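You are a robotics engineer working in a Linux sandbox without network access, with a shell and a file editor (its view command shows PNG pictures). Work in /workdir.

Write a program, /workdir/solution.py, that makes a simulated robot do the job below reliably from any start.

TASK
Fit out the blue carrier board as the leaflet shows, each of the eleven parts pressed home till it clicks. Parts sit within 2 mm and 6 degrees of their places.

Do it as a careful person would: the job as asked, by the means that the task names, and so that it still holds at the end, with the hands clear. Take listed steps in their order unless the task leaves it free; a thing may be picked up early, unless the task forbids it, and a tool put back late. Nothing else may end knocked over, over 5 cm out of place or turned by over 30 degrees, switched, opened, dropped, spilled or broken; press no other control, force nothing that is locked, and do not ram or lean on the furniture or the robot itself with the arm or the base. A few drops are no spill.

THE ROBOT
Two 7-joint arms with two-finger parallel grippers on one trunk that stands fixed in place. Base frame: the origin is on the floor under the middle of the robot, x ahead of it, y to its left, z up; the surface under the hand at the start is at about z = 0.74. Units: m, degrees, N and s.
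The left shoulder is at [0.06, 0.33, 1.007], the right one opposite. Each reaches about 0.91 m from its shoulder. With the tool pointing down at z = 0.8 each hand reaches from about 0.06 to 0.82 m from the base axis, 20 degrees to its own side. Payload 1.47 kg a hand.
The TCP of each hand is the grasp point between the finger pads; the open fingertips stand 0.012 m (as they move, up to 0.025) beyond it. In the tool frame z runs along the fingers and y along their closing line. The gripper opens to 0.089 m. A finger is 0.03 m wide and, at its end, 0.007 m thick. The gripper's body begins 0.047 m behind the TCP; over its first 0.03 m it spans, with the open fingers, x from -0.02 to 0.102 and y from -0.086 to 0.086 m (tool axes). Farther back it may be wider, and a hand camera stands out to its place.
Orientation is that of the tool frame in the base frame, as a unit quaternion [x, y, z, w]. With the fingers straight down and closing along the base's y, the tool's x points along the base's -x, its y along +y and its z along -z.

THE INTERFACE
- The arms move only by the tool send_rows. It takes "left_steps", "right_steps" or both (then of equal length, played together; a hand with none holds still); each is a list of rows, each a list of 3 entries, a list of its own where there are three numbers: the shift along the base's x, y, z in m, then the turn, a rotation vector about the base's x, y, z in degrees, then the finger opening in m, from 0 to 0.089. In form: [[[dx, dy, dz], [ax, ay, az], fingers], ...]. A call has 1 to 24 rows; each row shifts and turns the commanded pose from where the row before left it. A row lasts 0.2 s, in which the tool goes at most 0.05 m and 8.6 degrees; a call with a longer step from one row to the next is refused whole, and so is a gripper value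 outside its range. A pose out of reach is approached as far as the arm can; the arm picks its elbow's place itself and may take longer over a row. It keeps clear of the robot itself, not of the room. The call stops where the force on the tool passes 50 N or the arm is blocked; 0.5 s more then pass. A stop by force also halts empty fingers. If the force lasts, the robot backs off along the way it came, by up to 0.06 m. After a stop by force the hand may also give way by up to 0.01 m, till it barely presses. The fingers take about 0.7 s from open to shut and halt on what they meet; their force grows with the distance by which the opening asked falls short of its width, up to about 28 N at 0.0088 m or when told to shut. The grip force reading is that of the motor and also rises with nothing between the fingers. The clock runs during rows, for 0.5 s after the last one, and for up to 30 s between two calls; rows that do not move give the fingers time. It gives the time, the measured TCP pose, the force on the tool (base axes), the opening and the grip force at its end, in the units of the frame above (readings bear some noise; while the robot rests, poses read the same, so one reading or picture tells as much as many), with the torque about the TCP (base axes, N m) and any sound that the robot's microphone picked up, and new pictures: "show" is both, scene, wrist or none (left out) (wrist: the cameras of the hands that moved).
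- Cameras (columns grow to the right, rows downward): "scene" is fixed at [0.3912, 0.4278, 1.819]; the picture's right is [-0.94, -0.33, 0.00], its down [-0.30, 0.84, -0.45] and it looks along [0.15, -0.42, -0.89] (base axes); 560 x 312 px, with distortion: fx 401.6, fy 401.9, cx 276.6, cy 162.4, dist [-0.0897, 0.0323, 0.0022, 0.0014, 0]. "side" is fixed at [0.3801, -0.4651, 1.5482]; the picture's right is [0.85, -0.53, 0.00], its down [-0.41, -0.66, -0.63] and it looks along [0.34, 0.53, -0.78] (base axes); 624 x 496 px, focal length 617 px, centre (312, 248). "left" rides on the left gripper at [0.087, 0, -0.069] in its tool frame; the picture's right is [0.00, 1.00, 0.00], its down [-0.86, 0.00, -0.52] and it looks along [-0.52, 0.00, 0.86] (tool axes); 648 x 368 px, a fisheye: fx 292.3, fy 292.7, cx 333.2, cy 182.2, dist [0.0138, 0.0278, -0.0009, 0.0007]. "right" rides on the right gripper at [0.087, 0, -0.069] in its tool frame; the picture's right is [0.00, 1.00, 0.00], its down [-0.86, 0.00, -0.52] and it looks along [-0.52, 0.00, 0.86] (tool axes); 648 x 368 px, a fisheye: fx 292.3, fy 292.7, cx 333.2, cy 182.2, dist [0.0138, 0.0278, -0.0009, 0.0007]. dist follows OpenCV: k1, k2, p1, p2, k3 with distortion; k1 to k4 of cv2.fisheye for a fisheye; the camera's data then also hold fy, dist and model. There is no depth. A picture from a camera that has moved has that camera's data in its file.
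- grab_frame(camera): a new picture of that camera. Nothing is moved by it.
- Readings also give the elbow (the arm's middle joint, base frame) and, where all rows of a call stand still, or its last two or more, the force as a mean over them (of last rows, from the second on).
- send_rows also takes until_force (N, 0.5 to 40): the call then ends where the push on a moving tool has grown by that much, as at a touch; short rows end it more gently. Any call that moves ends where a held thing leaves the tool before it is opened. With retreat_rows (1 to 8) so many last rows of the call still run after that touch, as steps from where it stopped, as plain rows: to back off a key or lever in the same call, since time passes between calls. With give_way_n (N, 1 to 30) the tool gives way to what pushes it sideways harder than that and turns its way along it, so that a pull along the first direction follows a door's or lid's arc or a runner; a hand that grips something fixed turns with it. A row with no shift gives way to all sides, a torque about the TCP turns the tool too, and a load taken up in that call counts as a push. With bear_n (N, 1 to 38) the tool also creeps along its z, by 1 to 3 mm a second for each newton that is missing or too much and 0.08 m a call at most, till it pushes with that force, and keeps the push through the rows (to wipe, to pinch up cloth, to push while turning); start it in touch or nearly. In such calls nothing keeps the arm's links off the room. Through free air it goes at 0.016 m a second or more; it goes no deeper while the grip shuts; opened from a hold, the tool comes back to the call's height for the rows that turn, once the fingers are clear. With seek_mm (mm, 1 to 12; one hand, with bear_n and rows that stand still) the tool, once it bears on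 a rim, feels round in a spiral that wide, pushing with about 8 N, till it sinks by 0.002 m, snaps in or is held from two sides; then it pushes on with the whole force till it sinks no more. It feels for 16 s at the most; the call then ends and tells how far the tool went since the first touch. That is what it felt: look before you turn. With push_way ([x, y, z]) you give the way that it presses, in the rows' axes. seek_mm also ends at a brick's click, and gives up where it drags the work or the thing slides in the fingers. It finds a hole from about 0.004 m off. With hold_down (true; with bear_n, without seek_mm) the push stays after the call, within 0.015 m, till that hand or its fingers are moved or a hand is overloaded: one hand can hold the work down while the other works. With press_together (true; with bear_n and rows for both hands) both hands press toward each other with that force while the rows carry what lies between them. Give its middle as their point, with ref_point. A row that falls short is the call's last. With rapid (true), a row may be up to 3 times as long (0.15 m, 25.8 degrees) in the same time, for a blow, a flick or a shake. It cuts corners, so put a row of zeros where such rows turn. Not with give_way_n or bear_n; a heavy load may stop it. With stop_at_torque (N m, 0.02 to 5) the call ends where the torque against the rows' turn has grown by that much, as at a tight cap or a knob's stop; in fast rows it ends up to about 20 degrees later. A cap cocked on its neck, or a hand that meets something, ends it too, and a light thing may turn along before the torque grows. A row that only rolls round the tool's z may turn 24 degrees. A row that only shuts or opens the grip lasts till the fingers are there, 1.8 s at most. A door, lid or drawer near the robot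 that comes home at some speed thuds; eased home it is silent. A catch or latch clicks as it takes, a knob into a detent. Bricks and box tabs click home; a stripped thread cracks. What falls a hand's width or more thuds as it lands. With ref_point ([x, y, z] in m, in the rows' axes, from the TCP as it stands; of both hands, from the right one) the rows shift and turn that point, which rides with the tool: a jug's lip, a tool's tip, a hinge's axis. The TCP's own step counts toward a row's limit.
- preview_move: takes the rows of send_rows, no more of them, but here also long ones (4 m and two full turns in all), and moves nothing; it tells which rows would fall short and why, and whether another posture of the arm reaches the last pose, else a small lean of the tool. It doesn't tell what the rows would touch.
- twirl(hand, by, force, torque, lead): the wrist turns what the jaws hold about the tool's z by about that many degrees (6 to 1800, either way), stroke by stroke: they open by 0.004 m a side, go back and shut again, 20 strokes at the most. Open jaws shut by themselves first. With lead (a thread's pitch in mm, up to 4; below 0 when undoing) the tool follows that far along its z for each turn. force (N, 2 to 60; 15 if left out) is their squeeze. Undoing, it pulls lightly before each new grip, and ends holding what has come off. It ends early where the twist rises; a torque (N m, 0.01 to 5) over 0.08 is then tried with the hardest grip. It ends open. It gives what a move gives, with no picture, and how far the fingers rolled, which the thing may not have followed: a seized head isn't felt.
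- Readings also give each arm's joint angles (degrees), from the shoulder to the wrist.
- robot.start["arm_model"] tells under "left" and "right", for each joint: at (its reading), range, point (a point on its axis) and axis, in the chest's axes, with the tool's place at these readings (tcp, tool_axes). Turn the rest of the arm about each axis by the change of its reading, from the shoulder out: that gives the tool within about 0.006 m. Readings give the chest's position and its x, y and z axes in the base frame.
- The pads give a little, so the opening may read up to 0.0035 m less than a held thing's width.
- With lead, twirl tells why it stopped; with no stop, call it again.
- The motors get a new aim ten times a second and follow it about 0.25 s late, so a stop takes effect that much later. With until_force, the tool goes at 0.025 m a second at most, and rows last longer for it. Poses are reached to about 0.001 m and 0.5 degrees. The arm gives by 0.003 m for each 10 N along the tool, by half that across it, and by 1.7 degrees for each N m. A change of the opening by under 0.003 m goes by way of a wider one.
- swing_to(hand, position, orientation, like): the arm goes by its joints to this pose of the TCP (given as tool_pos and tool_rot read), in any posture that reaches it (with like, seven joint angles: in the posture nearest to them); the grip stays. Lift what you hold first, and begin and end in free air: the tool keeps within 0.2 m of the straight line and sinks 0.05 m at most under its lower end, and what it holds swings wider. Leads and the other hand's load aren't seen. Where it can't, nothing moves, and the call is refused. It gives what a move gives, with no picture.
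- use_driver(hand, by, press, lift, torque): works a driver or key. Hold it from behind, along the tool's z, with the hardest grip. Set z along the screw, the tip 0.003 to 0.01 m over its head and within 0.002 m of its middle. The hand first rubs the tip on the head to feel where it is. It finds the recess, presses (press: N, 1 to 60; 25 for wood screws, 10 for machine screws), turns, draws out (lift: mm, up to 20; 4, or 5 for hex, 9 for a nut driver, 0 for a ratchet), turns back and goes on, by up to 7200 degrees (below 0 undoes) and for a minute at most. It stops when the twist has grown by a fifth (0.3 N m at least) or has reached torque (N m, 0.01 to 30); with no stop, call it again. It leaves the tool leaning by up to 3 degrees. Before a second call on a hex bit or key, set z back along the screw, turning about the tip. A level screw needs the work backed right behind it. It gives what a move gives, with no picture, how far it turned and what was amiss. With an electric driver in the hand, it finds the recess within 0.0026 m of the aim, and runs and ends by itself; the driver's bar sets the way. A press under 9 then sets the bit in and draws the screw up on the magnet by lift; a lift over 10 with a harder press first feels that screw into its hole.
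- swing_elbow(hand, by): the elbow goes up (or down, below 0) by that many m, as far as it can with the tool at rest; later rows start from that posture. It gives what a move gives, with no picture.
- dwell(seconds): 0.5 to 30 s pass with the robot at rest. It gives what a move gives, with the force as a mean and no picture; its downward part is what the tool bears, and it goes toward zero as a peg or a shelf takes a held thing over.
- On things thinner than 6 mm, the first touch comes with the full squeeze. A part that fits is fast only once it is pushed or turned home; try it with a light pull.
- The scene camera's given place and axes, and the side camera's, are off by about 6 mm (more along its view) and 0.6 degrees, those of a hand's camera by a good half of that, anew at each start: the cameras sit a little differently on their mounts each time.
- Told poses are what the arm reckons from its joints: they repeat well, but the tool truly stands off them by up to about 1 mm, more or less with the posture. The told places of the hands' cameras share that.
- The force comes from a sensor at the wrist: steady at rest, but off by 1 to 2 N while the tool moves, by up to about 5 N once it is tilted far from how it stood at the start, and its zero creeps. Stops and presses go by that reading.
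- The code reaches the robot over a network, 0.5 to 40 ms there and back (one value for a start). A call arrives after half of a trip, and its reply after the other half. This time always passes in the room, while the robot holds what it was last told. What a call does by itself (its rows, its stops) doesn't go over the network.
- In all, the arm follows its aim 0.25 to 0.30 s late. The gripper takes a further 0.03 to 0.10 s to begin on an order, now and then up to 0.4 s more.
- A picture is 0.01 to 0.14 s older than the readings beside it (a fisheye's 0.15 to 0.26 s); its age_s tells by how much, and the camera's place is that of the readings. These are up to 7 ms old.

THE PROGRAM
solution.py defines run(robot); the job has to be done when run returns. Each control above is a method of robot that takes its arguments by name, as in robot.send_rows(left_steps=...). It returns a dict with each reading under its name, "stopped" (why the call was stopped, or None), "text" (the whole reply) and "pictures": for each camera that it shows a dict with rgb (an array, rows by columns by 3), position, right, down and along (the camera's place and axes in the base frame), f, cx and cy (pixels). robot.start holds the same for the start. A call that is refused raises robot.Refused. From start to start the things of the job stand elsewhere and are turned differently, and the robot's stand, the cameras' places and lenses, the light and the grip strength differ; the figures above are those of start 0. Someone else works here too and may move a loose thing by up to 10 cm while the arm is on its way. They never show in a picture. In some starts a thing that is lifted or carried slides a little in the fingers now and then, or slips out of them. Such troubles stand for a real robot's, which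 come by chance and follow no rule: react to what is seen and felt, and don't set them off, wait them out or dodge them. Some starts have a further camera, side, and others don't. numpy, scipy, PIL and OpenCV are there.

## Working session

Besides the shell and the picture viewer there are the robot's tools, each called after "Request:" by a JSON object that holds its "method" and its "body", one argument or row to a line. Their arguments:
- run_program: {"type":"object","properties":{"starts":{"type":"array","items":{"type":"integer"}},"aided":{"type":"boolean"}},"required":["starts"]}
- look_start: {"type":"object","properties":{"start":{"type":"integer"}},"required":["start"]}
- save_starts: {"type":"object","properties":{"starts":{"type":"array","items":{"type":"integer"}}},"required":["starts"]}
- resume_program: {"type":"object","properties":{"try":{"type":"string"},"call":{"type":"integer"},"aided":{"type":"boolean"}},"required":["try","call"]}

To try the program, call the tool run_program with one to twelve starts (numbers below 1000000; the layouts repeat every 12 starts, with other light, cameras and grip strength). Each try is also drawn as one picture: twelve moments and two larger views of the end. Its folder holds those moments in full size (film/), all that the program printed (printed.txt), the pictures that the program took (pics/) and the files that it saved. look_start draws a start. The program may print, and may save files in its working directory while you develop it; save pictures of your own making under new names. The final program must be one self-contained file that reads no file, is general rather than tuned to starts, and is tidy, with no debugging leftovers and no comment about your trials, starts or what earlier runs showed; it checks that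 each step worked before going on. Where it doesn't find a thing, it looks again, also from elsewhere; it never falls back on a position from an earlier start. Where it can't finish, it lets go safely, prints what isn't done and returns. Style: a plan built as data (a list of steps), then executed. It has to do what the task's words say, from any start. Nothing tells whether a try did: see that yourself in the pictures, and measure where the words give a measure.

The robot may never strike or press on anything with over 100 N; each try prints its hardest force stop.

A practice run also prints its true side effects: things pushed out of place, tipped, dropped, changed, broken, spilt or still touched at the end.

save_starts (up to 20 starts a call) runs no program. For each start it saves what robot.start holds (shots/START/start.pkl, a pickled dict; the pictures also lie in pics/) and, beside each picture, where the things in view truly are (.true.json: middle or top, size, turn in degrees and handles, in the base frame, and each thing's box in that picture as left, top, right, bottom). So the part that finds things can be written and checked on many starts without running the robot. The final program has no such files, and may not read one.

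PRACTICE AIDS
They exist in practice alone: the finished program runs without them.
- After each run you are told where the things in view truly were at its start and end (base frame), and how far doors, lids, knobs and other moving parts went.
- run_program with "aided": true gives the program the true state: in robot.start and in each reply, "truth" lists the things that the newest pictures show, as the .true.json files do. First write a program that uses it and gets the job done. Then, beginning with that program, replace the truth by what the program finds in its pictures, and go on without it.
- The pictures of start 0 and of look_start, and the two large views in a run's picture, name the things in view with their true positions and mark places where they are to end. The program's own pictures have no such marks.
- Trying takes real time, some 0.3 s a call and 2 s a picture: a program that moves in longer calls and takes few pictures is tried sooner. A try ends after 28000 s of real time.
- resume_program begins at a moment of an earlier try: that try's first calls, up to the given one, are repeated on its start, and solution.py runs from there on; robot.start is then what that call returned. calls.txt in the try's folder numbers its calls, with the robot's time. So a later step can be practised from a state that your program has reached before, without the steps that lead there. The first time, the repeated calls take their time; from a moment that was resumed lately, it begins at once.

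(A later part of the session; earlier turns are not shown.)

```bash
cd /workdir; ls; wc -l src/*.py solution.py; cat build.sh
```

```text
__pycache__
ba0.pkl
ba0.py
build.sh
cal8.pkl
cal8b.pkl
cal_all.pkl
crops.py
d8.py
dev.py
dev_drop.py
dev_tail.py
ed.py
exp1.py
exp2.py
exp_common.py
exp_survey.py
fit1.py
g0.py
k8.py
lib0.py
mk_hand.py
p8.pkl
pics
rec.py
redo.py
ref
replay.py
resume.py
runs
s0.py
shots
solution.py
src
src_old1
src_old2
src_old3
src_old4
src_old5
src_old6
start0
t_all.sh
t_ana.py
t_ana2.py
t_ana3.py
t_ana4.py
t_before.py
t_cal.py
t_calls.py
t_case.py
t_cmd.py
t_dim.py
t_feat.py
t_find.py
t_grip.py
t_gripshow.py
t_guard.py
t_hand.py
t_hull.py
t_inhand.py
t_leaf.py
t_lost.py
t_pal.py
t_ref.py
t_sheet.py
t_show.py
t_slide.py
t_stock.py
t_stop.py
t_swing.py
v
   217 src/10_geometry.py
    54 src/20_models.py
    91 src/25_parts.py
   261 src/30_vision.py
    89 src/35_search.py
   276 src/40_arm.py
   265 src/50_bench.py
   133 src/55_grips.py
   446 src/60_job.py
  1923 solution.py
  3755 total
#!/bin/bash
# build.sh [extra files]: src + extras -> solution.py; with no extras the lines marked "# dev" are left out
cd /workdir
if [ $# = 0 ]; then cat src/*.py | grep -v '# dev$' > solution.py; else cat src/*.py "$@" > solution.py; fi
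python3 -m py_compile solution.py && wc -l solution.py
```

```bash
cd /workdir; cat src/10_geometry.py src/20_models.py src/25_parts.py
```

```text
"""Fits out the carrier board: finds the eleven parts, stands up those that lie, and presses each home."""
import contextlib
import itertools
from dataclasses import dataclass, field

import cv2
import numpy as np
from scipy import ndimage
from scipy.spatial.transform import Rotation

MM = 0.001
DEG = np.pi / 180
EX, EY, EZ = np.eye(3)


class Trouble(Exception):
    """A step did not work out as it should."""
    weight = 1


class Lost(Trouble):
    """A part is nowhere to be seen."""
    weight = 5


# ---------------------------------------------------------------- poses (4 x 4 matrices)

def spin(axis, angle):
    """The matrix of a turn about a unit axis, in radians."""
    x, y, z = axis
    cross = np.array([[0, -z, y], [z, 0, -x], [-y, x, 0]])
    return np.eye(3) + np.sin(angle) * cross + (1 - np.cos(angle)) * cross @ cross


def pose(place=(0, 0, 0), axes=None):
    T = np.eye(4)
    T[:3, 3] = place
    if axes is not None:
        T[:3, :3] = axes
    return T


def turned(axis, degrees):
    return pose(axes=spin(axis, degrees * DEG))


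def inverse(T):
    return pose(-T[:3, :3].T @ T[:3, 3], T[:3, :3].T)


def carry(T, points):
    return points @ T[:3, :3].T + T[:3, 3]


def shifted(T, by):
    """The pose moved along the base axes."""
    return pose(T[:3, 3] + by, T[:3, :3])


def twist(v):
    """The pose given by a shift and a rotation vector."""
    angle = np.linalg.norm(v[3:])
    return pose(v[:3], spin(v[3:] / angle, angle) if angle > 1e-12 else None)


def nudged(T, v):
    """The pose shifted and turned about its own origin, along the outer axes."""
    return pose(T[:3, 3] + v[:3], twist(v)[:3, :3] @ T[:3, :3])


def difference(A, B):
    """The shift and rotation vector that nudge pose A into pose B."""
    return np.r_[B[:3, 3] - A[:3, 3], Rotation.from_matrix(B[:3, :3] @ A[:3, :3].T).as_rotvec()]


def gap(A, B):
    """How far two poses are apart, in m and degrees."""
    v = difference(A, B)
    return np.linalg.norm(v[:3]), np.linalg.norm(v[3:]) / DEG


def coincide(A, B, length, degrees):
    return bool(np.all(np.array(gap(A, B)) < (length, degrees)))


def unit(v):
    return v / (np.linalg.norm(v, axis=-1, keepdims=True) + 1e-12)


def aligned(T, pivot, direction):
    """The pose turned about a point of its own till its nearest axis lies along a direction."""
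    parts = direction @ T[:3, :3]
    axis = np.abs(parts).argmax()
    normal = np.cross(T[:3, axis] * np.sign(parts[axis]), direction)
    R = spin(unit(normal), np.arcsin(np.linalg.norm(normal))) @ T[:3, :3]
    return pose(carry(T, pivot) - R @ pivot, R)


def spread(shift_mm, turn_deg):
    """Standard deviations of a pose."""
    return np.r_[np.ones(3) * shift_mm * MM, np.ones(3) * turn_deg * DEG]


# ---------------------------------------------------------------- shapes

COLOURS = {
    "table": (190, 190, 190), "pcb": (72, 93, 142), "black": (46, 46, 46), "chip": (75, 74, 74),
    "cream": (225, 218, 200), "white": (240, 245, 250), "steel": (160, 160, 160), "mirror": (200, 202, 205),
    "red": (200, 80, 70), "yellow": (225, 205, 90), "green": (85, 160, 90), "orange": (225, 145, 85),
    "blue": (85, 126, 205), "purple": (145, 98, 172), "grey": (150, 149, 148), "gold": (185, 155, 85),
    "copper": (165, 102, 66), "wood": (207, 163, 109), "card": (66, 108, 72), "navy": (61, 82, 138),
    "finger": (35, 34, 33), "coin": (180, 180, 180), "unknown": (128, 128, 128),
}
PAINT = {name: index for index, name in enumerate(COLOURS)}
SHADES = np.log((np.array(list(COLOURS.values())) + 12) / 202.0)
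TINT = unit(np.array([[2, -1, -1], [0, 1, -1]])).T


def box(x, y, z, colour):
    """A box in mm; x and y are each a (from, to) pair or a width about zero."""
    x, y = [(-a / 2, a / 2) if np.isscalar(a) else a for a in (x, y)]
    return (x[0], y[0], z[0]), (x[1], y[1], z[1]), colour


def about(middle, width):
    return middle - width / 2, middle + width / 2


class Shape:
    """Coloured boxes, with sample points on their edges and faces."""

    def __init__(self, boxes, step=1.5):
        self.low = np.array([b[0] for b in boxes]) * MM
        self.high = np.array([b[1] for b in boxes]) * MM
        self.paint = np.array([PAINT[b[2]] for b in boxes])
        self.bounds = np.array([self.low.min(0), self.high.max(0)])
        self.middle = self.bounds.mean(0)
        self.radius = np.linalg.norm(self.bounds[1] - self.middle)
        self.corners = np.array([c for a, b in zip(self.low, self.high) for c in itertools.product(*zip(a, b))])
        if step:
            self.edges, self.ways = self._sample_edges(step * MM)
            self.faces = self._sample_faces(2 * step * MM)
            self.girth = min(len(self.edges), 8 * np.ptp(self.bounds, axis=0).sum() / (step * MM))

    @staticmethod
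    def _ticks(a, b, step):
        count = max(1, round((b - a) / step))
        return a + (np.arange(count) + 0.5) * (b - a) / count

    def _sample_edges(self, step):
        points, ways = [], []
        for low, high in zip(self.low, self.high):
            for axis in np.flatnonzero(high - low > step):
                spans = list(zip(low, high))
                spans[axis] = self._ticks(low[axis], high[axis], step)
                new = list(itertools.product(*spans))
                points += new
                ways += [np.eye(3)[axis]] * len(new)
        return np.array(points), np.array(ways)

    def _sample_faces(self, step):
        points = []
        for low, high in zip(self.low, self.high):
            for axis in range(3):
                spans = [self._ticks(a, b, step) for a, b in zip(low, high)]
                spans[axis] = (low[axis], high[axis])
                points += itertools.product(*spans)
        return np.array(points)

    def hit(self, eye, rays):
        """Distance, paint and face axis where unit rays first meet the shape."""
        scale = 1 / np.where(np.abs(rays) < 1e-9, 1e-9, rays)
        entry, near, far = [], -np.inf, np.inf
        for axis in range(3):
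            a = np.outer(scale[:, axis], self.low[:, axis] - eye[axis])
            b = np.outer(scale[:, axis], self.high[:, axis] - eye[axis])
            entry.append(np.minimum(a, b))
            near, far = np.maximum(near, entry[-1]), np.minimum(far, np.maximum(a, b))
        near[(near > far) | (near < 0)] = np.inf
        rows, first = np.arange(len(rays)), near.argmin(1)
        return near[rows, first], self.paint[first], np.argmax([e[rows, first] for e in entry], 0)

    def headroom(self, points, way):
        """How far points can go along a way till the first enters the shape; below zero if it has gone too far."""
        scale = 1 / np.where(np.abs(way) < 1e-9, 1e-9, way)
        near, far = -np.inf, np.inf
        for axis in range(3):
            a, b = (np.subtract.outer(side[:, axis], points[:, axis]) * scale[axis] for side in (self.low, self.high))
            near, far = np.maximum(near, np.minimum(a, b)), np.minimum(far, np.maximum(a, b))
        return near[near < far].min(initial=np.inf)

    def clearance(self, points):
        """The distance of each point from the shape; below zero inside it."""
        out = np.maximum(self.low - points[:, None], points[:, None] - self.high)
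        return (np.linalg.norm(np.maximum(out, 0), axis=2) + np.minimum(out.max(2), 0)).min(1)


def within_reach(shape, T, point, reach):
    return np.linalg.norm(carry(T, shape.middle) - point) < shape.radius + reach


def trace(scene, eye, points):
    """Distance, paint and a face tag of what is seen toward each point; a scene lists (shape, pose)."""
    rays = unit(points - eye)
    depth = np.full(len(rays), np.inf)
    paint, tag = np.full(len(rays), PAINT["table"]), np.full(len(rays), -1)
    for index, (shape, T) in enumerate(scene):
        to_middle = carry(T, shape.middle) - eye
        near = np.flatnonzero(to_middle @ to_middle - (rays @ to_middle) ** 2 < shape.radius ** 2)
        if len(near):
            distance, colour, axis = shape.hit(carry(inverse(T), eye), rays[near] @ T[:3, :3])
            first = distance < depth[near]
            near = near[first]
            depth[near], paint[near], tag[near] = distance[first], colour[first], (index * 3 + axis)[first]
    return depth, paint, tag


# ---------------------------------------------------------------- the hand

CAMERA = pose((0.087, 0, -0.069), np.array([[0, 1, 0], [-0.8562, 0, -0.5166], [-0.5166, 0, 0.8562]]).T)
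DOWN = np.diag([-1.0, 1.0, -1.0])
PALM = [box((-25, 35), 106, (-170, -45), "unknown"), box((-58, -25), 80, (-170, -78), "unknown"),
        box((35, 102), 64, (-110, -47), "unknown")]


def tip_length(opening):
    """How far the fingertips stand beyond the TCP; they swing on an arc."""
    return np.sqrt(0.0544 ** 2 - (opening / 2 - 0.009) ** 2) - 0.029


def finger_boxes(opening):
    tip, half = tip_length(opening) / MM, opening / 2 / MM
    boxes = []
    for sign in (-1, 1):
        def span(a, b):
            return sorted((sign * (half + a), sign * (half + b)))
        boxes += [box(28.4, span(0, 1.5), (tip - 37.6, tip), "finger"),
                  box(30, span(1.5, 7.7), (tip - 38, tip), "finger"),
                  box(19, span(7.7, 12.8), (tip - 38, tip - 8), "finger"),
                  box(32, span(1, 20), (tip - 56, tip - 37), "unknown"),
                  box(32, span(max(-8, 6 - half), 42), (tip - 80, tip - 49), "unknown")]
    return boxes


# ---------------------------------------------------------------- the bench

def board_boxes():
    boxes = [box(229, 171, (-1.6, 0), "pcb")]
    for y in (60, 20, -20, -60):
        boxes += [box(about(70, 72), about(y, 9.4), (0, 9), "black"), box(about(-8, 12.4), about(y, 12.4), (0, 0.05), "chip")]
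    boxes += [box(about(-84, 45.2), about(60, 9.8), (0, 9.5), "cream"), box(about(-92, 24), about(20, 17), (0, 10.3), "black"),
              box(about(-92, 21.8), about(-20, 8), (0, 10.3), "black"), box(about(-92, 21.8), about(-60, 8), (0, 10.3), "black"),
              box(about(-47, 23.2), about(-20, 8.6), (0, 8.4), "cream"), box(about(-47, 13.7), about(-60, 7.4), (0, 9.4), "steel"),
              box(about(-50, 23.8), about(26, 23.8), (0, 1.5), "mirror"),
              box((-67.5, -65.2), about(26, 35), (0, 3.5), "black"), box((-34.8, -32.5), about(26, 35), (0, 3.5), "black"),
              box(about(-50, 35), (8.5, 10.8), (0, 3.5), "black"), box(about(-50, 35), (41.2, 43.5), (0, 3.5), "black"),
              box(229, (85.5, 91.4), (-20, 0.2), "steel"), box(229, (-91.4, -85.5), (-20, 0.2), "steel"),
              box(229, (91, 103), (-20, -18), "steel"), box(229, (-103, -91), (-20, -18), "steel")]
    return boxes


TABLE_HEIGHT, BOARD_HEIGHT, HOLDER_HEIGHT = 0.74, 0.02, 0.014
BOARD = Shape(board_boxes(), 3)
UNDER_BOARD = Shape([box(210, 171, (-25, 0), "unknown")], 0)
HOLDERS = {Shape([box(length, 72, (0, HOLDER_HEIGHT / MM), "wood")], 3): slots
           for length, slots in ((275, (-92, -2.5, 2.5, 92)), (140, (-40, 40)))}
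LEAFLET = Shape([box((0, 3), 420, (0, 14), "white"), box((0, 3), (-210, -203), (14, 90), "white"), box((0, 3), (203, 210), (14, 90), "white"),
                 box((0, 3), 406, (14, 90), "unknown"), box((0, 3), 420, (90, 300), "unknown")], 5)
CASE = Shape([box(93, 34, (0, 82), "cream")], 3)


# ---------------------------------------------------------------- the parts
# Each is drawn as it sits on the board: the origin is in the middle of its shoulder, and its contacts point down.

def module_boxes(colour):
    return ([box((-32.7, 33), 8, (0, 35.6), colour), box((-32.5, -23.8), 8, (35.6, 40), "white"),
             box((-31, -14.5), 1.6, (-7, 0), "gold"), box((-11.5, 31), 1.6, (-7, 0), "gold")]
            + [box(about(31.2 - 6.23 * k, 3.4), 8, (35.6, 40), colour) for k in range(9)])


def fuse_boxes(colour):
    return [box(18.3, 5, (0, 12.5), colour), box(19.2, 6, (12.5, 15), colour),
            box((-7.4, -1.9), 1.4, (-6.7, 0), "mirror"), box((1.9, 7.4), 1.4, (-6.7, 0), "mirror")]


def cooler_boxes():
    return [box(30, 30, (0, 3), "copper")] + [box(about(3.57 * k, 1.4), 30, (3, 18), "copper") for k in range(-4, 5)]


def relay_boxes():
    return [box(22.6, 15.6, (0, 25.9), "grey"), box((-8.2, -1.8), 1.6, (-7, 0), "gold"), box((4.4, 8.1), 1.6, (-7, 0), "gold")]


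def power_boxes():
    return [box(42, 1.6, (3, 30), "card"), box(42, 10, (0, 4), "chip"), box(40, (0.8, 5), (4, 29.5), "mirror"),
            box((-17.5, 5.5), 1.6, (-7, 0), "gold"), box((9.5, 17.5), 1.6, (-7, 0), "gold"),
            box((3.8, 18.2), (-6.5, -0.8), (9, 25), "grey")] + [box(about(x, 4), (-5.2, -0.8), (4, 26), "navy") for x in (-16.7, -9.7, -2.7)]


def clock_boxes():
    return [box(26, 1.6, (3, 28), "card"), box(26, 6, (0, 3), "black"), box(23.6, (0.8, 3), (3, 27), "black"),
            box(19, (-3.8, -0.8), (9, 23), "coin"), box(12, (-3.8, -0.8), (6, 26), "coin"),
            box((-8, 1.5), 1.6, (-6, 0), "gold"), box((3.5, 8), 1.6, (-6, 0), "gold")]


def radio_boxes():
    return [box(15.6, 7.7, (0, 31.8), "purple"), box(8, 2.4, (-7, 0), "mirror")]


@dataclass(eq=False)
class Part:
    """A part, its seat on the board, and how far above its shoulder the fingertips end when they fit it."""
    name: str
    shape: Shape
    seat: np.ndarray
    tips: float
    slotted: bool = False
    reversible: bool = False
    stances: tuple = (0, 1)
    rib: float = 0.0
    pose: np.ndarray = None
    last: np.ndarray = None
    first: "Match" = None
    clicked: bool = False
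    home: bool = False
    misses: list = field(default_factory=list)

    def __post_init__(self):
        low, high = np.maximum(self.shape.bounds[0], [-1, -1, 0]), self.shape.bounds[1]
        self.body = Shape([(low / MM, high / MM, "unknown")], 0)
        ticks = [np.arange(a + 0.5 * MM, b, MM) for a, b in zip(low, high)]
        self.sections = [np.array(list(itertools.product(*ticks[:k], [self.body.middle[k]], *ticks[k + 1:]))) for k in range(3)]
        middle = pose(self.body.middle)
        self.turns = [middle @ pose(axes=R) @ inverse(middle) for R in Rotation.create_group("O").as_matrix().round()
                      if np.allclose(np.abs(R) @ (high - low), high - low, rtol=0.16)]

    def lose(self):
        """Its place no longer counts as known."""
        if self.pose is not None:
            self.last, self.pose, self.home = self.pose, None, False

    def alike(self, T):
        """The poses that come to the same as this one."""
        return [T, T @ turned(EZ, 180)] if self.reversible else [T]


def make_parts():
    def part(name, boxes, seat, tips, **kind):
        return Part(name, Shape(boxes, 1.0), pose(np.array(seat) * MM), tips * MM, **kind)

    parts = [part(f"{colour} module", module_boxes(colour), (70, y, 10.1), 15, slotted=True, rib=6.23 * MM)
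             for colour, y in (("red", 60), ("yellow", 20), ("green", -20), ("orange", -60))]
    parts += [part("cooler", cooler_boxes(), (-50, 26, 1.5), 7, reversible=True, stances=(2,), rib=3.57 * MM),
              part("radio", radio_boxes(), (-47, -60, 9.4), 15, slotted=True, reversible=True),
              part("clock", clock_boxes(), (-47, -20, 9.0), 11, slotted=True),
              part("relay", relay_boxes(), (-92, 20, 10.2), 13),
              part("power module", power_boxes(), (-84, 60, 9.3), 14),
              part("blue fuse", fuse_boxes("blue"), (-92, -60, 10.2), 7.5, reversible=True),
              part("red fuse", fuse_boxes("red"), (-92, -20, 10.2), 7.5, reversible=True)]
    return {p.name: p for p in parts}
```

```bash
cd /workdir; cat src/30_vision.py src/35_search.py
```

```text
# ---------------------------------------------------------------- pictures

@dataclass
class Lens:
    """How a hand camera sits on its mount, and how its arm's reckoning sits in the common frame."""
    mount: np.ndarray = field(default_factory=lambda: np.zeros(6))
    frame: np.ndarray = field(default_factory=pose)


class View:
    """A picture from a hand camera, with the pose of the camera and the gripper in front of it."""

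    def __init__(self, picture, opening, lens):
        u, _, v = np.linalg.svd(np.column_stack([picture["right"], picture["down"], picture["along"]]))
        self.told = pose(picture["position"], u @ v)
        self.opening, self.lens, self.offset = opening, lens, np.zeros(6)
        self.fingers, self.others = Shape(finger_boxes(opening), 0), []
        self.focal = np.array([picture["f"], picture["fy"]])
        self.centre = np.array([picture["cx"], picture["cy"]])
        self.bend = np.array(picture["dist"])
        self.image = cv2.GaussianBlur(picture["rgb"].astype(np.float32), (0, 0), 0.6)
        self.white = self._table_colour()

    def _table_colour(self):
        """The commonest pale colour in the picture."""
        pixels = self.image[::3, ::3].reshape(-1, 3)
        pixels = pixels[(pixels.max(1) < 250) & (pixels.min(1) > 50)]
        hue = np.log(pixels[:, [0, 2]] / pixels[:, 1:2])
        count, a, b = np.histogram2d(*hue.T, bins=35, range=[(-0.25, 0.4), (-0.4, 0.25)])
        i, j = np.unravel_index(ndimage.gaussian_filter(count, 1).argmax(), count.shape)
        return np.median(pixels[np.abs(hue - [a[i:i + 2].mean(), b[j:j + 2].mean()]).max(1) < 0.05], 0)

    @property
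    def tool(self):
        return self.lens.frame @ nudged(self.told, self.offset) @ inverse(CAMERA)

    @property
    def camera(self):
        return self.tool @ CAMERA @ twist(self.lens.mount)

    @property
    def scene(self):
        """What of the robot stands in this view."""
        return [(self.fingers, self.tool)] + self.others

    @property
    def eye(self):
        return self.camera[:3, 3]

    def _distorted(self, angle):
        return angle * np.polyval(np.r_[self.bend[::-1], 1], angle ** 2)

    def pixels(self, local):
        """The pixels of points given in the camera's own axes."""
        across = np.hypot(local[..., 0], local[..., 1]) + 1e-12
        scale = self._distorted(np.arctan2(across, local[..., 2])) / across
        return local[..., :2] * scale[..., None] * self.focal + self.centre

    def project(self, points):
        return self.pixels(carry(inverse(self.camera), points))

    def rays(self, pixels):
        flat = (pixels - self.centre) / self.focal
        radius, angles = np.linalg.norm(flat, axis=-1, keepdims=True), np.linspace(0, 1.5, 300)
        angle = np.interp(radius, self._distorted(angles), angles)
        return np.concatenate([unit(flat) * np.sin(angle), np.cos(angle)], -1) @ self.camera[:3, :3].T

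    def free_range(self, scene):
        """How far each pixel sees before it meets something of the scene; zero where it sees nothing."""
        rows, columns = self.image.shape[:2]
        pixels = np.dstack(np.meshgrid(np.arange(1.5, columns, 4), np.arange(1.5, rows, 4)))
        depth = trace(scene, self.eye, self.eye + self.rays(pixels).reshape(-1, 3))[0].reshape(pixels.shape[:2])
        depth = (depth.clip(0, 9) * self.inside(pixels, 2)).astype(np.float32)
        return cv2.resize(cv2.erode(depth, np.ones((3, 3))), (columns, rows), interpolation=cv2.INTER_NEAREST)

    def inside(self, pixels, margin=3):
        size = np.array(self.image.shape[1::-1])
        return (((pixels > margin) & (pixels < size - 1 - margin)).all(-1)
                & (np.linalg.norm(pixels - self.centre, axis=-1) < 325 - margin))

    def sample(self, pixels):
        """The colours at a two-dimensional array of pixels."""
        pixels = pixels.astype(np.float32)
        return cv2.remap(self.image, pixels[..., 0], pixels[..., 1], cv2.INTER_CUBIC, borderMode=cv2.BORDER_REPLICATE)

    def shades(self, colours):
        """Colours as logarithms against the table's."""
        return np.log((np.maximum(colours, 0) * (190 / self.white) + 12) / 202)


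def visible_edges(shape, T, eye, scene, keep):
    """Which of these edge points show from the eye, with a step across each and the paints on its two sides."""
    scene, points = [(shape, T)] + scene, carry(T, shape.edges)
    distance = np.linalg.norm(points - eye, axis=1)
    keep = keep[trace(scene, eye, points[keep])[0] > distance[keep] - 0.1 * MM]
    across = np.cross(unit(points[keep] - eye), shape.ways[keep] @ T[:3, :3].T)
    side = unit(across) * distance[keep, None] * 0.0024
    _, paint_a, tag_a = trace(scene, eye, points[keep] + side)
    _, paint_b, tag_b = trace(scene, eye, points[keep] - side)
    real = (((paint_a != paint_b) | (tag_a != tag_b)) & (np.linalg.norm(across, axis=1) > 0.25)
            & (np.maximum(paint_a, paint_b) < PAINT["coin"]))
    return keep[real], side[real] @ T[:3, :3], np.column_stack([paint_a, paint_b])[real]


def visible_faces(shape, T, eye, scene):
    """The points on the shape's faces that show from the eye, their paints, and which of them face upward."""
    points = carry(T, shape.faces)
    depth, paint, tag = trace([(shape, T)] + scene, eye, points)
    seen = (np.abs(depth - np.linalg.norm(points - eye, axis=1)) < 0.1 * MM) & (paint != PAINT["unknown"])
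    return points[seen], paint[seen], np.abs(T[2, tag[seen] % 3]) > 0.7


def likeness(shades, paint, slack=1.0):
    """How well colours agree with a paint, from 0 to 1; glare may pale a colour, but does not change its hue."""
    seen, own = shades @ TINT, SHADES[paint] @ TINT
    chroma = np.linalg.norm(own, axis=-1)
    along = (seen * unit(own)).sum(-1).clip(0.6 * chroma, 1.6 * chroma)
    tolerance = slack * np.where(chroma > 0.15, 0.04 + 0.17 * along, 0.17)
    lighter = shades.mean(-1) - SHADES[paint].mean(-1)
    return np.exp(-((seen - unit(own) * along[..., None]) ** 2).sum(-1) / tolerance ** 2
                  - ((lighter - lighter.clip(-0.85, 0.7 / slack)) / 0.4) ** 2)


class Outline:
    """The edges of a shape that a view should show, and the picture's edges next to them."""

    def __init__(self, view, shape, T, scene):
        self.view = view
        in_picture = view.inside(view.project(carry(T, shape.edges)))
        keep, self.sides, self.paints = visible_edges(shape, T, view.eye, scene, np.flatnonzero(in_picture))
        self.points, self.ways = shape.edges[keep], shape.ways[keep]
        self.crease = self.paints[:, 0] == self.paints[:, 1]
        step = SHADES[self.paints[:, 0]] - SHADES[self.paints[:, 1]]
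        shading = np.where((self.paints == PAINT["mirror"]).any(1), 1.5, 0.55)[:, None]
        self.contrasts = unit(np.array([step + shading, step - shading]))
        self.against_room = (self.paints == PAINT["table"]).any(1) & (view.told[2, 2] > 0)

    def place(self, local):
        """Pixels, tangents and normals of the edge points, given the shape's pose in the camera."""
        at = self.view.pixels(carry(local, self.points))
        along = unit(self.view.pixels(carry(local, self.points + self.ways * 0.1 * MM)) - at)
        side = self.view.pixels(carry(local, self.points + self.sides)) - at
        return at, along, unit(side - along * (side * along).sum(1, keepdims=True))

    def measure(self, local, reach):
        """Looks along each normal for the best edge of the right colours within reach pixels."""
        at, along, self.normals = self.place(local)
        steps = np.arange(-reach - 1.5, reach + 1.6, 0.5)
        line = at[:, None] + steps[:, None] * self.normals[:, None]
        colours = np.mean([self.view.sample(line + k * along[:, None]) for k in (-1.5, -0.5, 0.5, 1.5)], 0)
        slope = (colours[:, 4:] - colours[:, :-4]) / self.view.white
        strength = np.einsum("nsc,knc->kns", slope, self.contrasts).max(0).clip(0)
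        strength[self.against_room] = np.linalg.norm(slope[self.against_room], axis=2)
        level = (colours[:, 4:] + colours[:, :-4]).mean(2) / self.view.white.mean() / 2
        relative = strength / (level.clip(0) + 0.15)
        steps = steps[3:-3]
        peak = (strength[:, 1:-1] >= strength[:, :-2]) & (strength[:, 1:-1] > strength[:, 2:])
        merit = peak * relative[:, 1:-1] / (relative[:, 1:-1] + 0.3) * np.exp(-(steps / reach) ** 2)
        rows, best = np.arange(len(at)), merit.argmax(1)
        a, b, c = (strength[rows, best + k] for k in range(3))
        offset = steps[best] + (0.25 * (a - c) / np.minimum(a - 2 * b + c, -1e-9)).clip(-0.25, 0.25)
        self.found = at + offset[:, None] * self.normals
        sharp = (peak[rows, best] * relative[rows, best + 1]) ** 2
        self.weights = sharp / (sharp + 0.12 ** 2) * np.where(self.crease, 0.4 if reach < 2.5 else 0.02, 1.0)

    def misfit(self, local):
        return ((self.view.pixels(carry(local, self.points)) - self.found) * self.normals).sum(1)

    def support(self, local):
        """How many of the edge points lie on an edge in the picture, and how many should."""
        if not len(self.points):
            return np.zeros(2)
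        self.measure(local, 2.0)
        return np.array([self.weights @ np.exp(-(self.misfit(local) / 0.9) ** 2),
                         np.where(self.crease, 0.4, 1.0).sum()])


def adjust(outlines, locate, values, deviations, reaches):
    """Fits parameters, with a prior about zero, so that the outlines lie on the pictures' edges.

    locate(values) gives, for each outline, the pose of its shape in its camera.
    """
    values = values.copy()
    for reach in reaches:
        poses = locate(values)
        used = [i for i, outline in enumerate(outlines) if len(outline.points) > 3]
        if not used:
            break
        for i in used:
            outlines[i].measure(poses[i], reach)

        def misfits(at):
            return np.concatenate([outlines[i].misfit(at[i]) for i in used])

        errors = misfits(poses)
        slopes = np.column_stack([(misfits(locate(values + 1e-6 * e)) - errors) / 1e-6 for e in np.eye(len(values))])
        trust = np.concatenate([outlines[i].weights * min(1.0, 150 / len(outlines[i].points)) for i in used])
        change = np.zeros(len(values))
        for _ in range(4):
            weights = trust / (1 + ((errors + slopes @ change) / (0.2 + 0.2 * reach)) ** 2) / (0.6 + 0.2 * reach) ** 2
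            normal = slopes.T @ (slopes * weights[:, None]) + np.diag(deviations ** -2.0)
            change = -np.linalg.solve(normal, slopes.T @ (weights * errors) + values / deviations ** 2)
        values += change
    return values


def colour_agreement(views, shape, T, scene):
    """How well the faces of a shape have its colours in the views, from 0 to 1."""
    alike, total = 0.0, 1.0
    for view in views:
        points, paint, upward = visible_faces(shape, T, view.eye, view.scene + scene)
        pixels = view.project(points)
        if len(pixels):
            weights = view.inside(pixels) * np.where(upward, 1.0, min(0.5, 0.5 * (upward.sum() + 3) / len(upward)))
            shades, slack = view.shades(view.sample(pixels[None])[0]), np.where(upward, 1.0, 2.0)
            lit_by_wood = shades - np.outer(~upward, SHADES[PAINT["wood"]])
            alike += weights @ np.maximum(likeness(shades, paint, slack), likeness(lit_by_wood, paint, slack))
            total += weights.sum()
    return alike / total


def fit(views, shape, T, scene, deviations, reaches=(5, 3, 2, 1.5), close=False):
    """The pose near T at which a shape agrees best with the views, and how well it agrees there.

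    In close views blur changes the apparent size more than distance does, so there the size is left free.
    """
    cameras = [inverse(view.camera) for view in views]
    sights = [unit(carry(camera @ T, shape.middle)) for camera in cameras]
    deviations = np.r_[deviations, [10 * MM] * len(views) * close]
    values = np.zeros(len(deviations))

    def locate(v):
        poses = [camera @ nudged(T, v[:6]) for camera in cameras]
        return [shifted(local, sight * back) for local, sight, back in zip(poses, sights, v[6:])] if close else poses

    for stage in (reaches[:-1], reaches[-2:]):
        outlines = [Outline(view, shape, nudged(T, values[:6]), view.scene + scene) for view in views]
        values = adjust(outlines, locate, values, deviations, stage)
    found, due = sum((outline.support(local) for outline, local in zip(outlines, locate(values))), np.zeros(2))
    T = nudged(T, values[:6])
    return Match(T, found / (due + 8), colour_agreement(views, shape, T, scene), found / shape.girth)


@dataclass
class Match:
    """A pose, the shares of the expected edges and colours that bear it out, and how much edge that is."""
    pose: np.ndarray
    edges: float
    colour: float
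    extent: float

    @property
    def merit(self):
        return self.edges ** 1.3 * self.colour ** 0.7

    @property
    def evidence(self):
        """The merit, weighted so that a pose gains nothing by showing few edges."""
        return self.merit * self.extent ** 0.5


# ---------------------------------------------------------------- searching

class Chart:
    """Several views laid onto level planes: where they agree on edges and colours at each height."""

    def __init__(self, views, scene, centre, half, cell):
        self.cell, self.low = cell, np.asarray(centre[:2]) - half
        self.size = np.ceil(2 * np.asarray(half) * np.ones(2) / cell / 8).astype(int) * 8
        self.sources = [(view, view.shades(view.image).astype(np.float32), view.free_range(view.scene + scene))
                        for view in views]
        self.maps = {}

    def _lay(self, layer):
        rows, columns = self.size
        x, y = np.meshgrid(*(a + (np.arange(n // 8 + 2) * 8 - 4.5) * self.cell for a, n in zip(self.low, self.size)),
                           indexing="ij")
        points = np.dstack([x, y, np.full_like(x, layer * 2 * self.cell)])
        total, weights = np.zeros((rows, columns, 5), np.float32), np.full((rows, columns, 1), 2, np.float32)
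        for view, shades, free in self.sources:
            distance = np.linalg.norm(points - view.eye, axis=2)
            worth = ((view.eye[2] - points[..., 2]) / distance) ** 3 / distance ** 2
            u, v, distance, worth = (cv2.resize(a.astype(np.float32), None, fx=8, fy=8)[8:-8, 8:-8]
                                     for a in (*view.project(points).transpose(2, 0, 1), distance, worth))
            worth = (worth * (cv2.remap(free, u, v, cv2.INTER_NEAREST) > distance - 0.008))[..., None]
            laid = cv2.GaussianBlur(cv2.remap(shades, u, v, cv2.INTER_LINEAR, borderMode=cv2.BORDER_REPLICATE), (0, 0), 0.7)
            dx, dy = (cv2.Sobel(laid, -1, *order, scale=0.125) for order in ((0, 1), (1, 0)))
            xx, xy, yy = (cv2.transform(a * b, np.ones((1, 3)) / 3) for a, b in ((dx, dx), (dx, dy), (dy, dy)))
            energy = xx + yy + 0.04 ** 2
            total += cv2.merge([laid, (xx - yy) / energy, 2 * xy / energy]) * worth
            weights += worth
        total /= weights
        self.maps[layer, "shades"] = total[..., :3].astype(np.float16)
        for way in range(8):
            edge = total[..., 3] * np.cos(way * np.pi / 4) + total[..., 4] * np.sin(way * np.pi / 4)
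            self.maps[layer, way] = (edge * 60).astype(np.int8)

    def map(self, layer, channel):
        """Channels below 8 are edges by their direction; the others are paints."""
        if (layer, 0) not in self.maps:
            self._lay(layer)
        if (layer, channel) not in self.maps:
            shades = self.maps[layer, "shades"].astype(np.float32)
            self.maps[layer, channel] = (likeness(shades, channel - 8, 1.2) * 55).astype(np.int8)
        return self.maps[layer, channel]

    @staticmethod
    def _pattern(shape, T):
        """What marks a shape from above: points on its edges with their directions, and points of its paints."""
        eye = carry(T, shape.middle) + [0.001, 0.002, 0.4]
        flat = np.flatnonzero(np.abs(shape.ways @ T[2, :3]) < 0.75)
        keep, _, paints = visible_edges(shape, T, eye, [], flat)
        if (paints[:, 0] != paints[:, 1]).any():
            keep = keep[(paints[:, 0] != paints[:, 1]) | (np.arange(len(keep)) % 3 == 0)]
        ways = shape.ways[keep] @ T[:3, :3].T
        faces, paint, _ = visible_faces(shape, T, eye, [])
        a, b = (np.random.default_rng(0).permutation(len(v)) for v in (keep, faces))
        a, b = np.resize(a, 70), np.resize(b, 35)
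        return np.r_[carry(T, shape.edges[keep[a]]), faces[b]], np.arctan2(ways[a, 0], -ways[a, 1]), paint[b]

    def search(self, shape, stances, yaws, count=6, allowed=lambda T: True):
        """The likeliest poses of a shape; each stance is tried at every yaw and at every place."""
        rim = int(shape.radius / self.cell) + 2
        first, last = np.array([rim, rim]), self.size - rim
        if (last <= first).any():
            return []
        found = []
        for stance in stances:
            stance = shifted(stance, -carry(stance, shape.middle) * [1, 1, 0])
            points, normals, paints = self._pattern(shape, stance)
            layers = np.rint(points[:, 2] / (2 * self.cell)).astype(int).tolist()
            best, which = np.zeros(last - first, np.int16), np.zeros(last - first, np.int16)
            for yaw in yaws:
                cells = np.rint(carry(turned(EZ, yaw), points)[:, :2] / self.cell).astype(int)
                channels = np.r_[np.rint((normals + yaw * DEG) / (np.pi / 8)).astype(int) % 8, paints + 8].tolist()
                score = np.zeros_like(best)
                for layer, channel, (a, b), (c, d) in zip(layers, channels, (first + cells).tolist(), (last + cells).tolist()):
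                    score += self.map(layer, channel)[a:c, b:d]
                which[score > best] = yaw
                np.maximum(best, score, out=best)
            peaks = np.argwhere(best == cv2.dilate(best, np.ones((5, 5))))
            for i, j in peaks[np.argsort(-best[tuple(peaks.T)])[:25 * count]]:
                place = np.r_[self.low + (first + (i, j)) * self.cell, 0]
                found.append((best[i, j], shifted(turned(EZ, which[i, j]) @ stance, place)))
        best, apart = [], min(0.3 * rim, 12) * self.cell
        for _, T in sorted(found, key=lambda entry: -entry[0]):
            if len(best) < count and not any(coincide(T, other, apart, 15) for other in best) and allowed(T):
                best.append(T)
        return best
```

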